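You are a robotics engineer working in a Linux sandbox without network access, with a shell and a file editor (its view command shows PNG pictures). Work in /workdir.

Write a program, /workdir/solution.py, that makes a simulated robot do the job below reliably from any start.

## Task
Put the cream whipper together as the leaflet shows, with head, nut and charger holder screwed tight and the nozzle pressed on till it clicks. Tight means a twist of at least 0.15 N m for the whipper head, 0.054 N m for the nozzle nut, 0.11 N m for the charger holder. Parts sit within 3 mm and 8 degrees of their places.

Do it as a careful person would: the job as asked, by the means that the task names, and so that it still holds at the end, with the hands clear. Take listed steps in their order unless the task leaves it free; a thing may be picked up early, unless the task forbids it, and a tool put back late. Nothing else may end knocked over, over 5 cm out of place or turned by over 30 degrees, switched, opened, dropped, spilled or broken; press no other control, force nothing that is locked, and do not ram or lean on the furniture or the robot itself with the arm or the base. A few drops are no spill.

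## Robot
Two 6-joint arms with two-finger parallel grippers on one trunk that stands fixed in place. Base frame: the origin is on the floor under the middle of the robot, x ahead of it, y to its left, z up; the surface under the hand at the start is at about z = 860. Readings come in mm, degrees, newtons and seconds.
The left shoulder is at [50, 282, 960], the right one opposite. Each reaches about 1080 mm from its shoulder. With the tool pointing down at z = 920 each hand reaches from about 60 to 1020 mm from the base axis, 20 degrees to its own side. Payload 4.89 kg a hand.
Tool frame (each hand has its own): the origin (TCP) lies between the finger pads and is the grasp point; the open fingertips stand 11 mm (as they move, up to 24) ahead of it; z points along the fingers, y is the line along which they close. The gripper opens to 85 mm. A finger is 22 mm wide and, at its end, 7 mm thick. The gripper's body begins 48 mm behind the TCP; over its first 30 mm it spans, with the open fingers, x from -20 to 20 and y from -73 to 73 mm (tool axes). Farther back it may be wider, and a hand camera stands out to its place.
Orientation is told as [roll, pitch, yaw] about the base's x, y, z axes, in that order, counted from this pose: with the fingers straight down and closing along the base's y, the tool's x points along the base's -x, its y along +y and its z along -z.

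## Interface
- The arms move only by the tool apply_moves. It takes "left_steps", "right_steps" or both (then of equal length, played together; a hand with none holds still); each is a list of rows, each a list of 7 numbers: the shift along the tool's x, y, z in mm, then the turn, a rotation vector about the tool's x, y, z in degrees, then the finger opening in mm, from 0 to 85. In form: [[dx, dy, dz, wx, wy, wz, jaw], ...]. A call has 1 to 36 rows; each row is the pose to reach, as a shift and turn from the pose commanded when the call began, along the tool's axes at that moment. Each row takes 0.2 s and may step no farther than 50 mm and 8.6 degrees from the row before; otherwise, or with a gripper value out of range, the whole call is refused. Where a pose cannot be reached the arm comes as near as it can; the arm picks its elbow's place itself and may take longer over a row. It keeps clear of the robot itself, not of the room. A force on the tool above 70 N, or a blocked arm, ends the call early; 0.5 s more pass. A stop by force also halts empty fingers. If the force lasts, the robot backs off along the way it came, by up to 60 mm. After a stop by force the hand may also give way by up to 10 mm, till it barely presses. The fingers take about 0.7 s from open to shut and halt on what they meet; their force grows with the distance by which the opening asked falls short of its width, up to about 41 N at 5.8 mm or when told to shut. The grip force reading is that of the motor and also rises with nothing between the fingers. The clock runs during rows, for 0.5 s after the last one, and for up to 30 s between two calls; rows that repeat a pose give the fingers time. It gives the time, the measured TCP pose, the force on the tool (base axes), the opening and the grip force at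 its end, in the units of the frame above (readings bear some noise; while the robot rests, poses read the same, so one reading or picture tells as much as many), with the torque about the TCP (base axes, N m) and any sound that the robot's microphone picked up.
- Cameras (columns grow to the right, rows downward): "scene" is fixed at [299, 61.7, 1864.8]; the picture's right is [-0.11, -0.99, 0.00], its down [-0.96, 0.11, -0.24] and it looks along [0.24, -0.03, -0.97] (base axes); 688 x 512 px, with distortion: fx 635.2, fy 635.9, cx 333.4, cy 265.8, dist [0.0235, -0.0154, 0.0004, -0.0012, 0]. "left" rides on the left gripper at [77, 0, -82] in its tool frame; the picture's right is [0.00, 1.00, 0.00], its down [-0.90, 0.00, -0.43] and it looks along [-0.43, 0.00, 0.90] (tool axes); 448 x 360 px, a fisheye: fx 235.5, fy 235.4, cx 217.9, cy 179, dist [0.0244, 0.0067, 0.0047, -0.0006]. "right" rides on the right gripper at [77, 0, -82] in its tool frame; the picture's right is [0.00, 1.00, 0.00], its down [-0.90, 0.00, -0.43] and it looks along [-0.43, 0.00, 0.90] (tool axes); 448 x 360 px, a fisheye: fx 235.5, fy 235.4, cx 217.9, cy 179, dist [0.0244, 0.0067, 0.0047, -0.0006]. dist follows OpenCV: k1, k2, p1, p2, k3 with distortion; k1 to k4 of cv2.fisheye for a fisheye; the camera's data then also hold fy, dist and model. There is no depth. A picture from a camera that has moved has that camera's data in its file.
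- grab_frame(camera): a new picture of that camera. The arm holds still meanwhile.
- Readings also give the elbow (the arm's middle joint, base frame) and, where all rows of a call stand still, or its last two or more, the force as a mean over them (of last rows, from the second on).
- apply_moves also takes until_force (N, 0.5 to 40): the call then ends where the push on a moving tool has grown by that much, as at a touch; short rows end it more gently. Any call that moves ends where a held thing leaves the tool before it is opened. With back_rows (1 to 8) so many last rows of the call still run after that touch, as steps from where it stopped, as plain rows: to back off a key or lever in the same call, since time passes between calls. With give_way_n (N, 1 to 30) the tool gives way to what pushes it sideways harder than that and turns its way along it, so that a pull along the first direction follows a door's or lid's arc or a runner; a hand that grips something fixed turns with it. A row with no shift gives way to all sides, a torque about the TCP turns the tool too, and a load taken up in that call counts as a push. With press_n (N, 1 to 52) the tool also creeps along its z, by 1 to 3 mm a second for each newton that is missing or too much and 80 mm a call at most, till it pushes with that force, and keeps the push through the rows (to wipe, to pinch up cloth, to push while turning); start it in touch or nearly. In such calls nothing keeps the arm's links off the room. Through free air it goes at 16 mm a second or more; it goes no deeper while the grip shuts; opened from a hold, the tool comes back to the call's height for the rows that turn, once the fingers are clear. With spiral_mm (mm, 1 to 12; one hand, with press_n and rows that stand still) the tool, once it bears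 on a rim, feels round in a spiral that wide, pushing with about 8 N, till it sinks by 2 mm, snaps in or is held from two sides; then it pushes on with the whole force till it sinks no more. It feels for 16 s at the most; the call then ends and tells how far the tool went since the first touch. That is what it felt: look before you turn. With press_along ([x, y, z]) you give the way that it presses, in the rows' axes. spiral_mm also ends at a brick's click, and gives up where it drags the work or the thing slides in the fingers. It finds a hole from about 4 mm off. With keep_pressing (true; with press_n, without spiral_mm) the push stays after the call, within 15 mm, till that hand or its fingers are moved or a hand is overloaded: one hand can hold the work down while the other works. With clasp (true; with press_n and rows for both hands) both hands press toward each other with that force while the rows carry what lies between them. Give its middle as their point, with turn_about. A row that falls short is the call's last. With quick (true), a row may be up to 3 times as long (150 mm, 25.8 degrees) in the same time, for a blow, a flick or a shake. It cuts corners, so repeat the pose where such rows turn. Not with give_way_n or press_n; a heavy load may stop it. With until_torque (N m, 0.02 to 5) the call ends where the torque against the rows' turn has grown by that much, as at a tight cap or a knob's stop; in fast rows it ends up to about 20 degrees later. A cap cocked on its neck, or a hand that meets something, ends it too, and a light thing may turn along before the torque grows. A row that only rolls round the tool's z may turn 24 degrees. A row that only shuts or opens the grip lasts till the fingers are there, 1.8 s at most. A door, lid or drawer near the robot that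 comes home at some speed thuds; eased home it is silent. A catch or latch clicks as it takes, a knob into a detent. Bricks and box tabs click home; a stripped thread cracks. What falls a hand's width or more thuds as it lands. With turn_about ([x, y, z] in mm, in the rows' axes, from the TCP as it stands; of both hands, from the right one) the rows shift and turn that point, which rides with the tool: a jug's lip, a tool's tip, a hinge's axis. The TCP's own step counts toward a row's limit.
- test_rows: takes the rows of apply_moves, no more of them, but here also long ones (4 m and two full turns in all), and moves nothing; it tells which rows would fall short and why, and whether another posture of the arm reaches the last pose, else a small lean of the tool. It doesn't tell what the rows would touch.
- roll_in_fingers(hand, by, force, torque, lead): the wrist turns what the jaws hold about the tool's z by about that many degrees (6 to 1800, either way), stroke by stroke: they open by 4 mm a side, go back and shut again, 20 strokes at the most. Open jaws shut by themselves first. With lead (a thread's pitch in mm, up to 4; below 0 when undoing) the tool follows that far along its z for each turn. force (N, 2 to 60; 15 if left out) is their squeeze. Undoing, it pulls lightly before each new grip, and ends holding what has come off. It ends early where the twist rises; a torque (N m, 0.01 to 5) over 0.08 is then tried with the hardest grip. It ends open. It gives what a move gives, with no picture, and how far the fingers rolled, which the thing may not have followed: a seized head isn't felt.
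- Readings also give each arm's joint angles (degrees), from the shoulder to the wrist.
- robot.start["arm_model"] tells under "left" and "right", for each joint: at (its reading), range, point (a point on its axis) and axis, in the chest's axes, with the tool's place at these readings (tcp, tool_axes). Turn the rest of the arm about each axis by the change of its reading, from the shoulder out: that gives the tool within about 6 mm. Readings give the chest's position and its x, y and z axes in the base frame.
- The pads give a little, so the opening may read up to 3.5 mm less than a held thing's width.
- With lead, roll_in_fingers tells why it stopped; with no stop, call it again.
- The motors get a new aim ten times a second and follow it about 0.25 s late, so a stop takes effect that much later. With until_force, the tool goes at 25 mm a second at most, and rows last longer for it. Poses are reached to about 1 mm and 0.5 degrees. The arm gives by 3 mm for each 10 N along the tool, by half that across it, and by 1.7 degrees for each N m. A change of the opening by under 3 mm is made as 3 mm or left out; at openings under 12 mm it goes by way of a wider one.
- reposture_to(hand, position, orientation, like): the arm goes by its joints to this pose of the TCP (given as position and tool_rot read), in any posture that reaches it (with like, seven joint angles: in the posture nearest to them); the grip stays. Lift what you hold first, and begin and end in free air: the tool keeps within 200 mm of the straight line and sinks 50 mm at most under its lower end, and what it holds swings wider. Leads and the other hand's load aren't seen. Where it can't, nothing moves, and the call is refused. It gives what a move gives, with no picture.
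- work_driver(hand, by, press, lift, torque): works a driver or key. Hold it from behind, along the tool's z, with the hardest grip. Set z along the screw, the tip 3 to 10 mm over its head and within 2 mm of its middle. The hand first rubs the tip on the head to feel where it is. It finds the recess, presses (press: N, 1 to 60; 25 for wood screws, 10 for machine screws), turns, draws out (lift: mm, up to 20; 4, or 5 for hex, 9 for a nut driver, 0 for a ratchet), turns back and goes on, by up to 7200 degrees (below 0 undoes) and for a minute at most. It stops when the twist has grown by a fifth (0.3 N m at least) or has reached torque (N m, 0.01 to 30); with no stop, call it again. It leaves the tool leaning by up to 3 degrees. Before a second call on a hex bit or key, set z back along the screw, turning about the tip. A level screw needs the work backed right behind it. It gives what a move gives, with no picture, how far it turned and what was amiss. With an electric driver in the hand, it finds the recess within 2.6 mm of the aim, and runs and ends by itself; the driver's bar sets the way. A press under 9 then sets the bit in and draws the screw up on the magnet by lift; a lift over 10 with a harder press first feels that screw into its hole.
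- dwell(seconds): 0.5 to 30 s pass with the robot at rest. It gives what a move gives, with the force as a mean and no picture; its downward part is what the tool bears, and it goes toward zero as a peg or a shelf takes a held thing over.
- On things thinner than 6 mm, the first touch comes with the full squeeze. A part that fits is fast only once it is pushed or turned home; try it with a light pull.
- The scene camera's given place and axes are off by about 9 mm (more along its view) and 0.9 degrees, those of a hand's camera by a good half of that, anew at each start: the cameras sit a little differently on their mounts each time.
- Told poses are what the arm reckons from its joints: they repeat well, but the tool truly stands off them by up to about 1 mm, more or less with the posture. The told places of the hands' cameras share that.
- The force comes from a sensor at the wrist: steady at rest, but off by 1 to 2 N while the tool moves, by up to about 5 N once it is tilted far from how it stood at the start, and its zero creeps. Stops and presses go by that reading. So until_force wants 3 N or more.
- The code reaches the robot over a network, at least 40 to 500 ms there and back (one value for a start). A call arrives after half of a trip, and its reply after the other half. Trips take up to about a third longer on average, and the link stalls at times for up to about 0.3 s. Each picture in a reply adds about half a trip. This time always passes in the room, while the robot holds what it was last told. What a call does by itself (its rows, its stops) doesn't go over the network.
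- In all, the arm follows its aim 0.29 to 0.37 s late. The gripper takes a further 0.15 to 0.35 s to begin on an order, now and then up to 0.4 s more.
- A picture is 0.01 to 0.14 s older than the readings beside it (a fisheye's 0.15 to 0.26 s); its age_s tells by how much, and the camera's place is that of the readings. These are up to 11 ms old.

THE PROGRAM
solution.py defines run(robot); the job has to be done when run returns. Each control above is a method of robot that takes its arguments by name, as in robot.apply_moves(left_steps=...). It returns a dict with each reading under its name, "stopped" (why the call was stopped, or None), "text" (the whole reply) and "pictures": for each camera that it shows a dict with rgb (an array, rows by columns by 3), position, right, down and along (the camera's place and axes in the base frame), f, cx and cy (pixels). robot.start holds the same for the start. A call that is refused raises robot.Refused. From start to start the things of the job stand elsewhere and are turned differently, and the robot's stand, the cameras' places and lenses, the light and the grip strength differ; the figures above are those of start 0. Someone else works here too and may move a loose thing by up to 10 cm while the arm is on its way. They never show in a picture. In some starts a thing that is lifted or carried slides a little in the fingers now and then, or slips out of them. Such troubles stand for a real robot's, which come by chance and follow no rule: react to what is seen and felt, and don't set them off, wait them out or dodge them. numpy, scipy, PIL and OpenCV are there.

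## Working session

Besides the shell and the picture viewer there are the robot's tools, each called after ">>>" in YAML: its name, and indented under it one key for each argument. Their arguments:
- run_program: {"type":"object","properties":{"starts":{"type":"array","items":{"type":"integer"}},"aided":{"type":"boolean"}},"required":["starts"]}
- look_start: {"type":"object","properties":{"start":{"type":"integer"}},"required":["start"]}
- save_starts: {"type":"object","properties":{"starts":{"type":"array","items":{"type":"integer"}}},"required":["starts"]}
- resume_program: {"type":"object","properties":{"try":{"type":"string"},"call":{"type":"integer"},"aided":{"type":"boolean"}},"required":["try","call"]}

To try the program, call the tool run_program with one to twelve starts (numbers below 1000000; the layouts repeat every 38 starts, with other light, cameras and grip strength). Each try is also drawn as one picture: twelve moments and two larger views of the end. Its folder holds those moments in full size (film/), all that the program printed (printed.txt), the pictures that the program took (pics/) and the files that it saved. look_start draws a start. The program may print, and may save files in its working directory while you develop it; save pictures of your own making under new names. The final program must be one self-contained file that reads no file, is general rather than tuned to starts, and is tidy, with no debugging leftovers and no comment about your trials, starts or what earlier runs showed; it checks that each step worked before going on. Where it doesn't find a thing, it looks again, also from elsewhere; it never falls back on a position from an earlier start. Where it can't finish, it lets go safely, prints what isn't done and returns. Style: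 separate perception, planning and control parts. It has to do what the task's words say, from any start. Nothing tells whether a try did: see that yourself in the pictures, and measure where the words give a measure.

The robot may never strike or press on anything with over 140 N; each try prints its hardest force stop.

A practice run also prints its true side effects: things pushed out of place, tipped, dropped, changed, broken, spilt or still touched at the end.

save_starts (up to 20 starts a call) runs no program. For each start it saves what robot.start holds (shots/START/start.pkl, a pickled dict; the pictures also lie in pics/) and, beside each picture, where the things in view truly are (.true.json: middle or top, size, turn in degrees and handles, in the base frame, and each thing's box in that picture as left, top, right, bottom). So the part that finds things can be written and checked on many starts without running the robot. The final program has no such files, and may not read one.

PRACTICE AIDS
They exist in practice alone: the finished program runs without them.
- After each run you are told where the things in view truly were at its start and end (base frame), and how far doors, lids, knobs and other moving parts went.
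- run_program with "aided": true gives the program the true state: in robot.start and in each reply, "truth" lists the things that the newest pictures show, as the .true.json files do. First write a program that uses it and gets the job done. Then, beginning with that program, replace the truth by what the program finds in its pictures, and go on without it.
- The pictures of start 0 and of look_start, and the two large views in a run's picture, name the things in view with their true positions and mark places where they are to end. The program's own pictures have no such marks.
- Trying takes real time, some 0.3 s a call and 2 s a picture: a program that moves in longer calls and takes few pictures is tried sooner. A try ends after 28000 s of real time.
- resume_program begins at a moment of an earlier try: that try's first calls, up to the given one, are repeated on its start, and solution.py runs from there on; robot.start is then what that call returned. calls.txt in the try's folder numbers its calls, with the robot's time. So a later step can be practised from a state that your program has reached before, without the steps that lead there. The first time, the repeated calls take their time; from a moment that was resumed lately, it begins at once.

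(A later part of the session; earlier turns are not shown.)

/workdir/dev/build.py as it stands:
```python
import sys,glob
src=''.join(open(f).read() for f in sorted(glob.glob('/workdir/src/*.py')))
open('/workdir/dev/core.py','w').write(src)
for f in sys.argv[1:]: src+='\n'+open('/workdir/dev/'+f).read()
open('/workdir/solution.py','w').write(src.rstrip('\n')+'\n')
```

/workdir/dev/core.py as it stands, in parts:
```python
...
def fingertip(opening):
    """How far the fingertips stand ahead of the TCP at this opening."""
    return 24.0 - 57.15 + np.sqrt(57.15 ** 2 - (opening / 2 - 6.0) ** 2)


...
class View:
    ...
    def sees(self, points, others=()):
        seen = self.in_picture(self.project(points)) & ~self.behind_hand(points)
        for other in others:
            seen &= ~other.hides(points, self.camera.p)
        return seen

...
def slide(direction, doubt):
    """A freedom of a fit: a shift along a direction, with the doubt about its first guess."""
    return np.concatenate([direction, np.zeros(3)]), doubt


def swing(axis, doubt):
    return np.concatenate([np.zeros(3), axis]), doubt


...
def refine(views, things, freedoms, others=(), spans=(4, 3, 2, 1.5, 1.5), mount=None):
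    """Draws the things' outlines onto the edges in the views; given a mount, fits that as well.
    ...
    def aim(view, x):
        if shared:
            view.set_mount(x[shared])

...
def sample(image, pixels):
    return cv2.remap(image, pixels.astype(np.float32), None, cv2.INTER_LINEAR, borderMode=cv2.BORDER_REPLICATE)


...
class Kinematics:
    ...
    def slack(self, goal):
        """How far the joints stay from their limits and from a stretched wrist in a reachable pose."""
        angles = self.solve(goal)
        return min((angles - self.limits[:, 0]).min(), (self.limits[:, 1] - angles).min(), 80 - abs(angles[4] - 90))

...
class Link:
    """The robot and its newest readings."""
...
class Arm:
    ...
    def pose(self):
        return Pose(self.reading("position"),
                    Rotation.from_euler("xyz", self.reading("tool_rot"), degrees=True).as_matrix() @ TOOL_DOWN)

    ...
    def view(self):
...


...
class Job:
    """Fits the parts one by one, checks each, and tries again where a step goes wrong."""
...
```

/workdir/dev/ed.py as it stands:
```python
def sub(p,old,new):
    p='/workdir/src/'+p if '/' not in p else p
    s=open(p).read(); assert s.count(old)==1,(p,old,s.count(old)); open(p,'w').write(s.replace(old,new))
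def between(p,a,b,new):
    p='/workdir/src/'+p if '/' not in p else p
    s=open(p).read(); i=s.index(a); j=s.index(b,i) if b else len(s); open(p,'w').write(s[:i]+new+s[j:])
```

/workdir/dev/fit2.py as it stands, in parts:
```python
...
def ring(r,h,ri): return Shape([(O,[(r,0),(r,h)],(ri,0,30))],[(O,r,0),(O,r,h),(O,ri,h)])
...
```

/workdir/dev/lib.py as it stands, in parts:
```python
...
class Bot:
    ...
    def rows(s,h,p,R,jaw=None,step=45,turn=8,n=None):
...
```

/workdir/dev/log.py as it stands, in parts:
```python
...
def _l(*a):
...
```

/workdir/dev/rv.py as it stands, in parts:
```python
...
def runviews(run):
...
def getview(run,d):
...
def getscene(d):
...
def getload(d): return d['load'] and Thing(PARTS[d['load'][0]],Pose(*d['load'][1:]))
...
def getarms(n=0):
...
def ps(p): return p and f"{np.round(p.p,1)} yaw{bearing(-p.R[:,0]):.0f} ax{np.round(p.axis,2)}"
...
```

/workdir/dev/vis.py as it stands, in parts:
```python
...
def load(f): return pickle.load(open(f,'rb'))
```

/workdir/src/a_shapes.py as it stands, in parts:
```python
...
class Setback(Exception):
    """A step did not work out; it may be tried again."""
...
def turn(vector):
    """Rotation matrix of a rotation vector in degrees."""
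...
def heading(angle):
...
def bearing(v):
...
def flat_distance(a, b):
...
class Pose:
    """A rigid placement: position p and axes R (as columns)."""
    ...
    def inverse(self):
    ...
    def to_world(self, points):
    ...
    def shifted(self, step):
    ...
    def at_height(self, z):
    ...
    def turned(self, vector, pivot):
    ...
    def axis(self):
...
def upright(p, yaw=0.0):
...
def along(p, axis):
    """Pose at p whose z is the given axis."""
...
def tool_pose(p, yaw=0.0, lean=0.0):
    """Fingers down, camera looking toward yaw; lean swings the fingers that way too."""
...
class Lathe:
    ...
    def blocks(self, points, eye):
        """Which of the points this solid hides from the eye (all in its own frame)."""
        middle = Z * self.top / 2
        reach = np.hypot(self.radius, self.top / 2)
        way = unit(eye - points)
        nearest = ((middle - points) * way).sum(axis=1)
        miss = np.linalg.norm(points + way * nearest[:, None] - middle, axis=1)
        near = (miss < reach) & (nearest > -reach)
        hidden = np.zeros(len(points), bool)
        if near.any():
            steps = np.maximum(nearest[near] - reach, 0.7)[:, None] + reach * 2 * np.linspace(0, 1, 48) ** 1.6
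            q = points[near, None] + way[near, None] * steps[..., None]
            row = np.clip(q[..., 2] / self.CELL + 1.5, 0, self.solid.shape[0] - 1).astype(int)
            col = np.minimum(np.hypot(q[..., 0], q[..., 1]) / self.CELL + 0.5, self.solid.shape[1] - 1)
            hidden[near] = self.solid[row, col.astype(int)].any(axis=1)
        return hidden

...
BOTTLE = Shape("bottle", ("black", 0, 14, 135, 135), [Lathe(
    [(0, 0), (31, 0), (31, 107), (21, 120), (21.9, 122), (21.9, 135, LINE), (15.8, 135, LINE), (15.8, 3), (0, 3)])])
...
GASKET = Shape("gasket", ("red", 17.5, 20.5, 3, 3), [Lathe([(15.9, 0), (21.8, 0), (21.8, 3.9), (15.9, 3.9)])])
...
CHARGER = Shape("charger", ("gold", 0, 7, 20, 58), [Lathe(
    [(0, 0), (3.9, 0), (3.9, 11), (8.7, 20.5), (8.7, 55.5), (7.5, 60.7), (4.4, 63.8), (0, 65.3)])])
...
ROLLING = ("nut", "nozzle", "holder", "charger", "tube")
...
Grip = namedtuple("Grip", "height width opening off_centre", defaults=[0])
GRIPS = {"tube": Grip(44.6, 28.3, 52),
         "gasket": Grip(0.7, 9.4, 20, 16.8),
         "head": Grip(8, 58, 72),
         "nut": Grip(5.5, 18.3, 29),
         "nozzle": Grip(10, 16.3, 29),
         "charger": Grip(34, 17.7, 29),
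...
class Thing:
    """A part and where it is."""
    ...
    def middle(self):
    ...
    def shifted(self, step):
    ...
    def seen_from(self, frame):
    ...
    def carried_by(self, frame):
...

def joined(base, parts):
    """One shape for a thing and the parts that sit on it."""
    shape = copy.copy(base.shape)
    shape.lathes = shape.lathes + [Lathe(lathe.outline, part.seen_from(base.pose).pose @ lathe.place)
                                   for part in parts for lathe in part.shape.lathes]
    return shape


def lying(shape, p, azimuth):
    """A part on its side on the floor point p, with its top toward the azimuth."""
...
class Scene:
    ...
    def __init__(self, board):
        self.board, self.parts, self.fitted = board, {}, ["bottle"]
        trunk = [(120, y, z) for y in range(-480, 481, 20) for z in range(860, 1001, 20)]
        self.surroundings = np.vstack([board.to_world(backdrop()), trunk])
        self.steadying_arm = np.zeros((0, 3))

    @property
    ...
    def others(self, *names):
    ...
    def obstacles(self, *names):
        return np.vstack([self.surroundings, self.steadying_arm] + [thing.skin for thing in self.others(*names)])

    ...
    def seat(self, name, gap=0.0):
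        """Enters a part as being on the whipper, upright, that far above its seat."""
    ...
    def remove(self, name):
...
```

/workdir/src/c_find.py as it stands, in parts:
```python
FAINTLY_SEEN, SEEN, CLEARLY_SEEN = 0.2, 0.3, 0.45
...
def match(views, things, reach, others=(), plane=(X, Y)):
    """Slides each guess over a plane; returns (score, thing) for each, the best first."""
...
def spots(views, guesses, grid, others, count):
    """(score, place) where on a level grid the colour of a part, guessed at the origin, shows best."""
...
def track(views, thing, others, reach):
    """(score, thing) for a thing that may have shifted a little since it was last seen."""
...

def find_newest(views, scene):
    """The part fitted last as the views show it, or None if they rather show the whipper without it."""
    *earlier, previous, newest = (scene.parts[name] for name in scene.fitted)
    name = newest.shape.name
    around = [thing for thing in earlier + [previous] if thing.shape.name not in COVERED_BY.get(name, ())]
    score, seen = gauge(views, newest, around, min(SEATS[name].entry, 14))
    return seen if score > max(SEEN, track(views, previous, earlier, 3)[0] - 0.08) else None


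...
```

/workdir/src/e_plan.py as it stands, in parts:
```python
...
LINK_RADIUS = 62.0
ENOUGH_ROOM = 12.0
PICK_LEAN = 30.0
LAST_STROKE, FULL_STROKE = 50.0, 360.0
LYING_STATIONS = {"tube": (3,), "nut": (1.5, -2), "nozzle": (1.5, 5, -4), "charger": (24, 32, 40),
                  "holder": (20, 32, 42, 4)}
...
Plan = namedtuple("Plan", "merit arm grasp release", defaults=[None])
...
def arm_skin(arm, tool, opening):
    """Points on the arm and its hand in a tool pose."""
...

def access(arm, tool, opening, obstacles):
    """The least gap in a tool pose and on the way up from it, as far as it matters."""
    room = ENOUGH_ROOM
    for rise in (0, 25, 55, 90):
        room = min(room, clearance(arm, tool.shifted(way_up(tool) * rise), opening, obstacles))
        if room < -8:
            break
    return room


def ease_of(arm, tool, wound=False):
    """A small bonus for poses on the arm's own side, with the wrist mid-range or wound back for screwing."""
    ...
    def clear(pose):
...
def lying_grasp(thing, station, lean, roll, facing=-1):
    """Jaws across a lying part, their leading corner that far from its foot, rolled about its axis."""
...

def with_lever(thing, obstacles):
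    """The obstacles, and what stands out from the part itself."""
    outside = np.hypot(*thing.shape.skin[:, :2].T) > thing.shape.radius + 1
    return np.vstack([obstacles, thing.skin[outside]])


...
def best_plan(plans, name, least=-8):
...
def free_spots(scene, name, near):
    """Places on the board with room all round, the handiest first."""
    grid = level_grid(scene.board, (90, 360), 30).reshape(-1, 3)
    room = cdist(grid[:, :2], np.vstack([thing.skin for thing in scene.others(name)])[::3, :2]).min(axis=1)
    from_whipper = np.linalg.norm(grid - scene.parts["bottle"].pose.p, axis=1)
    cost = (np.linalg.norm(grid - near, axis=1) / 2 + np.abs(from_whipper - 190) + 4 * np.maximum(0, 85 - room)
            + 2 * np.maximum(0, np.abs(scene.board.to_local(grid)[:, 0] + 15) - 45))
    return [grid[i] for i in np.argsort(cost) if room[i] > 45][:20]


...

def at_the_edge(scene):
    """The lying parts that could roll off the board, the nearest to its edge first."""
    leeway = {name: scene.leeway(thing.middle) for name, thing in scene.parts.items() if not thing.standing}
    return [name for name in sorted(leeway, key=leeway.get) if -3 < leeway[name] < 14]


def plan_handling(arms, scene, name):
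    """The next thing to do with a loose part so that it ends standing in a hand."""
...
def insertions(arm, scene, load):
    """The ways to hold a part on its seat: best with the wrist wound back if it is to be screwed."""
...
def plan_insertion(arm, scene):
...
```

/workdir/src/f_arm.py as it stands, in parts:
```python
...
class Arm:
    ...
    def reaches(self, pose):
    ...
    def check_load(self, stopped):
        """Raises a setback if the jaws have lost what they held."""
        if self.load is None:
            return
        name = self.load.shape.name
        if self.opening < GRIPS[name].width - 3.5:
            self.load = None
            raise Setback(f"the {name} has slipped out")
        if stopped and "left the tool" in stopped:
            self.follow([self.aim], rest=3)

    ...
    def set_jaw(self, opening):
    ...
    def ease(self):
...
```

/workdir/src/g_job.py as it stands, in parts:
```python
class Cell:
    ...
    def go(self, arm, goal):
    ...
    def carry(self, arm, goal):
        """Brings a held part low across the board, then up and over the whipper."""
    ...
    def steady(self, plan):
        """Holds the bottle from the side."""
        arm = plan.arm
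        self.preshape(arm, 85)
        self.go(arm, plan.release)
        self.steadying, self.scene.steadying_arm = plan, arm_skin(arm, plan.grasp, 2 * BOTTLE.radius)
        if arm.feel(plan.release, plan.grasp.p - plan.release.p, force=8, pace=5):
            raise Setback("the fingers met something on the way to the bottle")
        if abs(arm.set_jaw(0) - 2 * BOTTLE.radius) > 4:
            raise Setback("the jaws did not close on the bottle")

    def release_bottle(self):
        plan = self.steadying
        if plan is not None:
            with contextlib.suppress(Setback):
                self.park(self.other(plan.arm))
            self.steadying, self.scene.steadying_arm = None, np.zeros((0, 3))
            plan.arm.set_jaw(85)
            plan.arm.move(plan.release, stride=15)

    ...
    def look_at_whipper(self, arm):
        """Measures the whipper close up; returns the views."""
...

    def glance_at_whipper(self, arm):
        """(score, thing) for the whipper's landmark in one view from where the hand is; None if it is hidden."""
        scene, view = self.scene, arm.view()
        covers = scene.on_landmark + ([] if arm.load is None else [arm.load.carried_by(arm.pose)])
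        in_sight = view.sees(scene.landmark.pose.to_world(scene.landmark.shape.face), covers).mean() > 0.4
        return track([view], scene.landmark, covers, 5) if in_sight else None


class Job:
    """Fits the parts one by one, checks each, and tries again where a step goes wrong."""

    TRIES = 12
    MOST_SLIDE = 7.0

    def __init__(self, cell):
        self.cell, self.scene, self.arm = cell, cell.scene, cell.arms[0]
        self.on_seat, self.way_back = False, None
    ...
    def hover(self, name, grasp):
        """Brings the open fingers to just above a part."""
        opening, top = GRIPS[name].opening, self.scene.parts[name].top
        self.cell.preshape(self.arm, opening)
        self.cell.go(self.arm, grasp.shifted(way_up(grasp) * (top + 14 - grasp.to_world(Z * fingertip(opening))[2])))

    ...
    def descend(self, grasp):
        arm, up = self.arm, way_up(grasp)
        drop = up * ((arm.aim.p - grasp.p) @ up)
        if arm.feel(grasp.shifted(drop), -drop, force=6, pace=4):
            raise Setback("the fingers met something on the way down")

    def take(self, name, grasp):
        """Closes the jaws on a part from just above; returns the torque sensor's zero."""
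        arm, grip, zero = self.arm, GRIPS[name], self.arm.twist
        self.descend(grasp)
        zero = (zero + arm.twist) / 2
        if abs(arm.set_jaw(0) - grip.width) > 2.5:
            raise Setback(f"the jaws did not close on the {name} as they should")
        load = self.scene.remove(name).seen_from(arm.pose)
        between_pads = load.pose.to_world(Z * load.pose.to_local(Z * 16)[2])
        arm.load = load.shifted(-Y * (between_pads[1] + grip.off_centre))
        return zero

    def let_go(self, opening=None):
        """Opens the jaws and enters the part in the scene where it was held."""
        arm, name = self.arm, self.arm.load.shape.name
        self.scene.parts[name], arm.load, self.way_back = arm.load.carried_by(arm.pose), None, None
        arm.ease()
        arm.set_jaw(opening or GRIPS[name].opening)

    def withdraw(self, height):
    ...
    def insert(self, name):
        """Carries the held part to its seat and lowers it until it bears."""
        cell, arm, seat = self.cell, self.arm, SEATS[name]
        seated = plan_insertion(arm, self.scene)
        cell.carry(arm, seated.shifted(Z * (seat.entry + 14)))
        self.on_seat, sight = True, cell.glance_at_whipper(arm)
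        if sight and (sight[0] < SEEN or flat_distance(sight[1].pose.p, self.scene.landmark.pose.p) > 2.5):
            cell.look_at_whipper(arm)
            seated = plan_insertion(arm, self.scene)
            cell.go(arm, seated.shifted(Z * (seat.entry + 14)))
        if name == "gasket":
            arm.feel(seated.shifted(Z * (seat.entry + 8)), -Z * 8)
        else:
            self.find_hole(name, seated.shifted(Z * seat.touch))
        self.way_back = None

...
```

```bash
cd /workdir && cat > /tmp/e.py <<'EOF'
exec(open('/workdir/dev/ed.py').read())
sub('a_shapes.py','near = (miss < reach) & (nearest > -reach)','near = (miss < reach) & (nearest > -reach) & (nearest < np.linalg.norm(eye - points, axis=1))')
sub('c_find.py','''def find_newest(''','''def find_held_ring(view, load):
    """The gasket as it now hangs in the fingers, where it may have slid or drooped."""
    ring, (sideways, closing, _) = load.carried_by(view.tool), view.tool.R.T
    pinch = ring.middle + closing * GRIPS["gasket"].off_centre
    guesses = [Thing(GASKET, ring.pose.turned(sideways * droop, pinch).turned(closing * twist, pinch))
               for droop in range(-80, 9, 8) for twist in range(-24, 25, 8)]
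    freedoms = [slide(sideways, 3), slide(closing, 1), slide(Z, 0.3), swing(X, 5), swing(Y, 5)]
    fits = [refine([view], [guess], freedoms)[0][0] for _, guess in match([view], guesses, 5, plane=[sideways])[:3]]
    score, seen = match([view], fits, 0)[0]
    return seen.seen_from(view.tool) if score > SEEN else load


def find_newest(''')
EOF
python3 /tmp/e.py; python3 dev/build.py dbg.py log.py; cat > /tmp/a.py <<'EOF'
exec(open('/workdir/dev/rv.py').read())
for f in sorted(glob.glob('/workdir/runs/03[34]*/log.txt')):
    run=f.split('/')[-2]; V=runviews(run)
    for n in [n for n in V if V[n]['load'] and V[n]['load'][0]=='gasket'][:1]:
        v=getview(run,V[n]); L=getload(V[n]); M=find_held_ring(v,L); T=V[n]['truth']['head gasket']; a,b=L.carried_by(v.tool),M.carried_by(v.tool)
        print(run,'old',np.round(a.middle-T['centre'],1),'new',np.round(b.middle-T['centre'],1),'inhand',np.round(M.middle-L.middle,1),'tilt',round(np.degrees(np.arccos(b.pose.axis[2]))),T['tilt'],round(match([v],[b],0)[0][0],2))
EOF
python3 /tmp/a.py
```

```text
033_start39 old [-0.3 -0.1  0.3] new [-0.  -0.2  0.3] inhand [-0.3  0.  -0. ] tilt 0 0 0.82
033_start41 old [-0.9  0.5  0.2] new [-0.8 -0.1  0.3] inhand [-0.5 -0.2 -0.1] tilt 1 1 0.82
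033_start43 old [-0.  -0.6 -0.6] new [-0.5 -0.7 -0.6] inhand [ 0.4 -0.3 -0. ] tilt 1 0 0.79
033_start46 old [ 0.2 -0.  -0.2] new [-1.   0.7  1.8] inhand [ 1.5 -0.1 -2.1] tilt 2 0 0.82
033_start47 old [ 0.2  0.3 -0.3] new [ 0.3  0.3 -0.2] inhand [-0.1 -0.  -0.1] tilt 1 1 0.81
033_start50 old [ 0.2 -0.6 -0.5] new [ 0.5 -0.4 -0.6] inhand [-0.3  0.3  0. ] tilt 1 0 0.81
033_start52 old [-0.8  0.2 -0.3] new [-0.2 -0.3 -0.2] inhand [-0.8  0.2 -0.1] tilt 2 0 0.79
034_start41 old [-0.5 -0.5 -0.7] new [-1.1  0.6  1.2] inhand [ 1.2  0.1 -1.9] tilt 2 0 0.83
034_start49 old [-8.1  7.3  4.2] new [-2.5  3.8  2. ] inhand [-6.6  0.3  2.2] tilt 32 22 0.64
034_start50 old [-0.5 -0.   0.3] new [-0.7  0.3  0.3] inhand [ 0.1  0.4 -0.1] tilt 1 0 0.78
034_start51 old [ 1.1 -0.2 -0.6] new [ 1.  -0.1 -0.4] inhand [ 0.2  0.  -0.1] tilt 1 0 0.81
034_start53 old [-0.3 -0.4  0.6] new [-0.7 -0.4  0.5] inhand [0.2 0.3 0. ] tilt 2 3 0.82
034_start54 old [0.1 0.  0. ] new [-0.2 -0.5  0. ] inhand [ 0.1 -0.6  0. ] tilt 1 0 0.83
034_start55 old [-0.7  0.1 -0.1] new [-0.2 -0.  -0.1] inhand [-0.5  0.  -0. ] tilt 1 0 0.8
034_start56 old [-0.1  0.2  0. ] new [0.3 0.5 0.3] inhand [-0.3  0.3 -0.2] tilt 1 1 0.81
034_start57 old [-1.1  0.2 -0.6] new [-1.   0.1 -0.6] inhand [-0.2 -0.   0. ] tilt 0 0 0.8
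```

```bash
cd /workdir && cat > /tmp/e.py <<'EOF'
exec(open('/workdir/dev/ed.py').read())
sub('c_find.py','''    freedoms = [slide(sideways, 3), slide(closing, 1), slide(Z, 0.3), swing(X, 5), swing(Y, 5)]
    fits = [refine([view], [guess], freedoms)[0][0] for _, guess in match([view], guesses, 5, plane=[sideways])[:3]]
''','''    freedoms = [slide(X, 3), slide(Y, 3), swing(X, 3), swing(Y, 3)]
    fits = [refine([view], [guess], freedoms)[0][0] for _, guess in match([view], guesses, 12)[:3]]
''')
sub('c_find.py','for droop in range(-80, 9, 8) for twist in range(-24, 25, 8)]','for droop in range(-80, 9, 8) for twist in range(-32, 33, 8)]')
EOF
python3 /tmp/e.py; python3 dev/build.py dbg.py log.py; time python3 /tmp/a.py | cut -d' ' -f1,6- | sed 's/.*new//'
```

```text
 [ 0.  -0.2  0.2] inhand [-0.3  0.  -0. ] tilt 1 0 0.82
 [-0.7 -0.2  0.2] inhand [-0.7 -0.2  0. ] tilt 1 1 0.83
 [-0.5 -0.7 -0.6] inhand [ 0.3 -0.3 -0. ] tilt 1 0 0.79
 [-1.1  0.9  2.1] inhand [ 1.6 -0.  -2.3] tilt 2 0 0.82
 [ 0.4  0.2 -0.3] inhand [-0.2 -0.  -0. ] tilt 1 1 0.81
 [ 0.5 -0.4 -0.5] inhand [-0.2  0.3  0. ] tilt 1 0 0.81
 [-0.2 -0.3 -0.3] inhand [-0.8  0.2  0. ] tilt 1 0 0.79
 [-1.3  0.8  1.7] inhand [ 1.5  0.2 -2.3] tilt 3 0 0.83
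 [-0.6  1.9  1.9] inhand [-9.2 -0.2  2.3] tilt 18 22 0.76
 [-0.8  0.3  0.3] inhand [0.2 0.4 0. ] tilt 2 0 0.78
 [ 1.1 -0.2 -0.6] inhand [0.1 0.  0. ] tilt 1 0 0.81
 [-0.7 -0.4  0.6] inhand [0.2 0.3 0. ] tilt 2 3 0.82
 [-0.3 -0.5  0. ] inhand [ 0.1 -0.6 -0. ] tilt 1 0 0.83
 [-0.  -0.1 -0.1] inhand [-0.7  0.   0. ] tilt 2 0 0.8
 [0.4 0.4 0. ] inhand [-0.5  0.2 -0. ] tilt 2 1 0.81
 [-1.   0.2 -0.6] inhand [-0.2 -0.  -0. ] tilt 0 0 0.79
real	0m9.860s
user	0m9.590s
sys	0m0.552s
```

```bash
cd /workdir && cat > /tmp/e.py <<'EOF'
exec(open('/workdir/dev/ed.py').read())
sub('c_find.py','range(-80, 9, 8)','range(-80, 1, 8)')
sub('a_shapes.py','''def joined(base, parts):''','''def grip_on(load):
    """How a part, given in the tool's frame, lies in the jaws: across them, or from end to end."""
    name, length = load.shape.name, load.shape.height
    return Grip(0, length, min(85, length + 14)) if name in ROLLING and abs(load.pose.axis[1]) > 0.9 else GRIPS[name]


def joined(base, parts):''')
sub('a_shapes.py','        self.steadying_arm = np.zeros((0, 3))\n','        self.steadying_arm, self.felt = [], []\n')
sub('a_shapes.py','np.vstack([self.surroundings, self.steadying_arm] + [thing.skin for thing in self.others(*names)])','np.vstack([self.surroundings, *self.steadying_arm, *self.felt, *(it.skin for it in self.others(*names))])')
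sub('g_job.py','plan, arm_skin(arm, plan.grasp, 2 * BOTTLE.radius)','plan, [arm_skin(arm, plan.grasp, 2 * BOTTLE.radius)]')
sub('g_job.py','self.scene.steadying_arm = None, np.zeros((0, 3))','self.scene.steadying_arm = None, []')
sub('f_arm.py','''        name = self.load.shape.name
        if self.opening < GRIPS[name].width - 3.5:
            self.load = None
''','''        if self.opening < grip_on(self.load).width - 7:
            name, self.load = self.load.shape.name, None
''')
sub('g_job.py','''        opening, top = GRIPS[name].opening, self.scene.parts[name].top
''','''        thing = self.scene.parts[name]
        opening, top = grip_on(thing.seen_from(grasp)).opening, thing.top
''')
sub('g_job.py','''force=6, pace=4):
''','''force=6, pace=4):
            tips = [(x, y * (arm.opening / 2 + 4), fingertip(arm.opening)) for x in (-8, 0, 8) for y in (-1, 1)]
            self.scene.felt.append(arm.pose.to_world(tips))
''')
sub('g_job.py','arm, grip, zero = self.arm, GRIPS[name], self.arm.twist','arm, grip, zero = self.arm, grip_on(self.scene.parts[name].seen_from(grasp)), self.arm.twist')
sub('g_job.py','''        load = self.scene.remove(name).seen_from(arm.pose)
''','''        self.scene.felt.clear()
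        load = self.scene.remove(name).seen_from(arm.pose)
''')
sub('g_job.py','''        arm, name = self.arm, self.arm.load.shape.name
        self.scene.parts[name], arm.load, self.way_back = arm.load.carried_by(arm.pose), None, None
        arm.ease()
        arm.set_jaw(opening or GRIPS[name].opening)
''','''        arm, load = self.arm, self.arm.load
        self.scene.parts[load.shape.name], arm.load, self.way_back = load.carried_by(arm.pose), None, None
        arm.ease()
        arm.set_jaw(opening or grip_on(load).opening)
''')
between('g_job.py','    def glance_at_whipper','class Job','''    def whipper_has_moved(self, arm, view):
        """Whether one view past the held part shows the whipper off its place."""
        landmark, covers = self.scene.landmark, self.scene.on_landmark + [arm.load.carried_by(arm.pose)]
        if view.sees(landmark.pose.to_world(landmark.shape.face), covers).mean() < 0.4:
            return False
        score, seen = track([view], landmark, covers, 5)
        return score < SEEN or flat_distance(seen.pose.p, landmark.pose.p) > 2.5


''')
between('g_job.py','''        seated = plan_insertion(arm, self.scene)
        cell.carry''','''        if name == "gasket":
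            arm.feel''','''        seated = plan_insertion(arm, self.scene)
        cell.carry(arm, seated.shifted(Z * (seat.entry + 14)))
        self.on_seat, view, as_taken = True, arm.view(), arm.load
        if name == "gasket":
            arm.load = find_held_ring(view, arm.load)
        moved = cell.whipper_has_moved(arm, view)
        if moved:
            cell.look_at_whipper(arm)
        if moved or arm.load is not as_taken:
            seated = plan_insertion(arm, self.scene)
            cell.go(arm, seated.shifted(Z * (seat.entry + 14)))
''')
sub('c_find.py','''    return seen.seen_from(view.tool) if score > SEEN else load
''','''    slid = np.linalg.norm(seen.middle - ring.middle) > 1.5 or seen.pose.axis @ ring.pose.axis < np.cos(np.radians(6))
    return seen.seen_from(view.tool) if slid and score > SEEN else load
''')
sub('c_find.py','"""The gasket as it now hangs in the fingers, where it may have slid or drooped."""','"""The gasket in the tool\'s frame: as it was taken, unless the view shows that it has slid or drooped."""')
sub('e_plan.py','''def with_lever(''','''def end_grasp(thing, aside, side):
    """Upright jaws on both ends of a lying part, that far beside its axis."""
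    yaw = bearing(thing.pose.axis) + 90 * side
    height = max(thing.bottom + 1.3, thing.middle[2] - 9) + fingertip(thing.shape.height)
    return tool_pose(thing.middle + heading(yaw) * aside, yaw).at_height(height)


def with_lever(''')
between('e_plan.py','''    return [grid[i] for i in np.argsort(cost)''','def at_the_edge','''    spots = []
    for i in np.argsort(cost):
        if room[i] > 45 and all(flat_distance(grid[i], spot) > 50 for spot in spots):
            spots.append(grid[i])
    return spots[:20]


def plan_set_down(arm, scene, load, near):
    """A tool pose that stands the held part on a free spot, or None."""
    name, obstacles = load.shape.name, scene.obstacles(load.shape.name)
    for spot in free_spots(scene, name, near):
        poses = [upright(spot, yaw) @ load.pose.inverse() for yaw in range(0, 360, 15)]
        for pose in sorted(filter(arm.reaches, poses), key=arm.kinematics.slack, reverse=True):
            if (access(arm, pose, GRIPS[name].opening, obstacles) > 8 and arm.kinematics.slack(pose) > 15
                    and arm.reaches(pose.shifted(Z * 150))):
                return pose
    return None


def leaning_grasps(arms, thing, obstacles):
    """The ways to take a lying part from which it can be stood up, the best first."""
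    name, plans = thing.shape.name, []
    for arm, (rank, station), roll in itertools.product(arms, enumerate(LYING_STATIONS[name]), (0, 10, -10)):
        if 0 < station < 35 and not (roll and name == "nut"):
            grasp = lying_grasp(thing, station, PICK_LEAN, roll)
            room = access(arm, grasp, GRIPS[name].opening, obstacles)
            if room > 3:
                plans.append(Plan(room + ease_of(arm, grasp) - rank - abs(roll) / 2, arm, grasp))
    return sorted(plans, key=lambda plan: -plan.merit)


def plan_erect(arms, scene, thing):
    """A way to take a lying part with a leaning hand and stand it up, or None.

    The charger hardly stands on its neck, so it goes straight to its seat instead.
    """
    for plan in leaning_grasps(arms, thing, scene.obstacles(thing.shape.name))[:4]:
        load = thing.seen_from(plan.grasp)
        if thing.shape is CHARGER:
            if max((way.merit for way in insertions(plan.arm, scene, load)), default=0) > 4:
                return plan
        else:
            release = plan_set_down(plan.arm, scene, load, thing.middle)
            if release is not None:
                return plan._replace(release=release)
    return None


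def plan_relay(arms, scene, thing):
    """A transfer that lays a badly placed part down where it can be stood up."""
    name, obstacles = thing.shape.name, scene.obstacles(thing.shape.name)
    grasps = [(lying_grasp(thing, station, lean, roll, facing), rank / 2 + abs(roll) / 4 + abs(lean) / 15)
              for (rank, station), facing, lean, roll
              in itertools.product(enumerate(LYING_STATIONS[name]), (1, -1), (0, 20, -20), (0, 12, -12))]
    grasps += [(end_grasp(thing, aside, side), 4 + abs(aside) / 4) for aside in (0, 4, -4) for side in (1, -1)]
    plan = best_plan([Plan(access(arm, grasp, grip_on(thing.seen_from(grasp)).opening, obstacles, 5)
                           + (ease_of(arm, grasp) / 2 - cost) / 2, arm, grasp)
                      for arm in arms for grasp, cost in grasps], name)
    for spot in free_spots(scene, name, thing.middle):
        for azimuth in scene.board.yaw + np.array([0, 45, -45, 90, -90, 135, -135, 180]):
            laid = [lying(thing.shape, spot, azimuth + error) for error in (0, 12, -12)]
            release = laid[0].pose @ along(thing.pose.p, thing.pose.axis).inverse() @ plan.grasp
            if (access(plan.arm, release, grip_on(laid[0].seen_from(release)).opening, obstacles) > 8
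                    and all(leaning_grasps(arms, outcome, obstacles) for outcome in laid)):
                return plan._replace(release=release)
    raise Setback(f"there is no room to turn the {name}")


''')
sub('e_plan.py','''def access(arm, tool, opening, obstacles):
    """The least gap in a tool pose and on the way up from it, as far as it matters."""
    room = ENOUGH_ROOM
''','''def access(arm, tool, opening, obstacles, enough=12.0):
    """The least gap in a tool pose and on the way up from it, as far as it matters."""
    room = enough
''')
sub('e_plan.py','ENOUGH_ROOM = 12.0\n','')
EOF
python3 /tmp/e.py; python3 dev/build.py dbg.py log.py; cat > /tmp/a.py <<'EOF'
exec(open('/workdir/dev/rv.py').read())
for run,n,name in(('034_start54',188,'nut'),('034_start51',304,'nozzle')):
    d=runviews(run)[n]; s=getscene(d); arms=getarms(int(run[-2:])); t0=time.time(); p=plan_handling(arms,s,name); print(p.merit,ps(p.grasp),ps(p.release),grip_on(s.parts[name].seen_from(p.grasp)),time.time()-t0)
EOF
python3 /tmp/a.py; timeout 250 python3 dev/pt.py 10 15 1 & timeout 250 python3 dev/pt.py 15 20 101; wait
```

```text
4.8049399492462594 [ 677.1 -303.1  899.5] yaw-52 ax[ 0.21 -0.27 -0.94] [ 622.3 -299.1  899.5] yaw-86 ax[ 0.03 -0.34 -0.94] Grip(height=5.5, width=18.3, opening=29, off_centre=0) 0.8163611888885498
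3.1302041108675853 [523.5 -80.4 895.9] yaw41 ax[ 0.  0. -1.] [ 434.1 -100.8  895.9] yaw87 ax[ 0.  0. -1.] Grip(height=0, width=np.float64(37.5), opening=np.float64(51.5), off_centre=0) 2.690722942352295
10 | tub:P13^25@70 gas:P2^37@70 hea:P12^61@108S24 nut:R5EP13^92@108S25 noz:EP14^25@108 cha:P13^25@90 hol:EP13^55@90S25 22s
15 | tub:EP13^25@70 gas:P1^37@108 hea:P12^55@90S25 nut:R5EP15^55@90S25 noz:R5EP15^25@135 cha:P12L^43@135 hol:R5EP15^25@90S25 27s
11 hol:R5 | tub:P13^55@90 gas:P4^37@90 hea:P14^55@135S23 nut:R5EP13^116@90S23 noz:EP13^55@108 cha:P12^25@90 hol:EP14^55@108S24 22s
16 noz:E | tub:R5EP12^25@108 gas:P1^37@90 hea:P12^25@108S25 nut:R5EP15S25 noz:P15^55@108 cha:P10L hol:EP15^104@90S25 24s
12 nut:E | tub:P13^25@108 gas:P2^37@90 hea:P11^91@90S23 nut:P14S23 noz:EP13^25@108 cha:P12^61@108 hol:EP13S24 25s
17 | tub:EP14^25@70 gas:P4^37@90 hea:P15^68@108S25 nut:EP13^25@90S26 noz:EP13^25@108 cha:P13L hol:EP13^25@90S26 20s
13 | tub:P13^32@70 gas:P3^37@70 hea:P14^55@108S24 nut:EP13^25@108S25 noz:R2EP13^25@90 cha:P13^55@70 hol:EP13^55@108S25 25s
18 | tub:EP13^25@108 gas:P3^37@90 hea:P14^25@135S23 nut:R5EP14S23 noz:EP13^25@108 cha:P10L^73@90 hol:EP13S24 25s
19 cha:P13L^43@90 | tub:EP15^25@108 gas:P3^37@90 hea:!!no hand gets at the head nut:EP12^116@90S24 noz:EP12^25@135 cha:P13^73@90 hol:EP14^55@108S24 18s
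14 nut:E | tub:P14^25@70 gas:P1^68@70 hea:P11^44@108S23 nut:P12^55@135S24 noz:EP13^25@90 cha:P12^25@108 hol:EP14^92@108S25 23s
```

```bash
cd /workdir && cat > dev/inj.py <<'EOF'
import random as _rnd
_c2=Link.call; _I={'todo':set(_rnd.sample(['tube','gasket','head'],1)+_rnd.sample(['nut','nozzle','charger','holder'],3))}
def _inject(self,control,**kw):
    if control=='apply_moves' and len(kw)==1 and _S['cell']:
        key=list(kw)[0]; arm=[a for a in _S['cell'].arms if key.startswith(a.name)][0]; rows=kw[key]
        if arm.load is not None and arm.load.shape.name in _I['todo']:
            name=arm.load.shape.name; b=_S['cell'].scene.parts['bottle'].pose.p
            at=[arm.load.carried_by(arm.aim@Pose(r[:3],turn(r[3:6]))) for r in rows]
            ks=[i for i,t in enumerate(at[:-1]) if t.bottom>1000 and flat_distance(t.middle,b)<55]
            if ks:
                _I['todo'].discard(name); k=_rnd.choice(ks); f=_rnd.random(); prev=rows[k-1] if k else [0]*7
                last=[a*f+c*(1-f) for a,c in zip(rows[k][:6],prev[:6])]
                _c2(self,control,**{key:rows[:k]+[last+[0]]})
                r=_c2(self,control,**{key:[[0,0,0,0,0,0,min(85,arm.opening+8)]]}); _l('   INJECTED DROP',name,r[arm.name+'_position']); print('DROP',name)
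                r=_c2(self,control,**{key:[[0,0,0,0,0,0,0]]}); return dict(r,stopped='stopped: the held thing left the tool')
    return _c2(self,control,**kw)
Link.call=_inject
Job.TRIES=5
EOF
python3 dev/build.py dbg.py log.py inj.py
```

```text
(no output)
```

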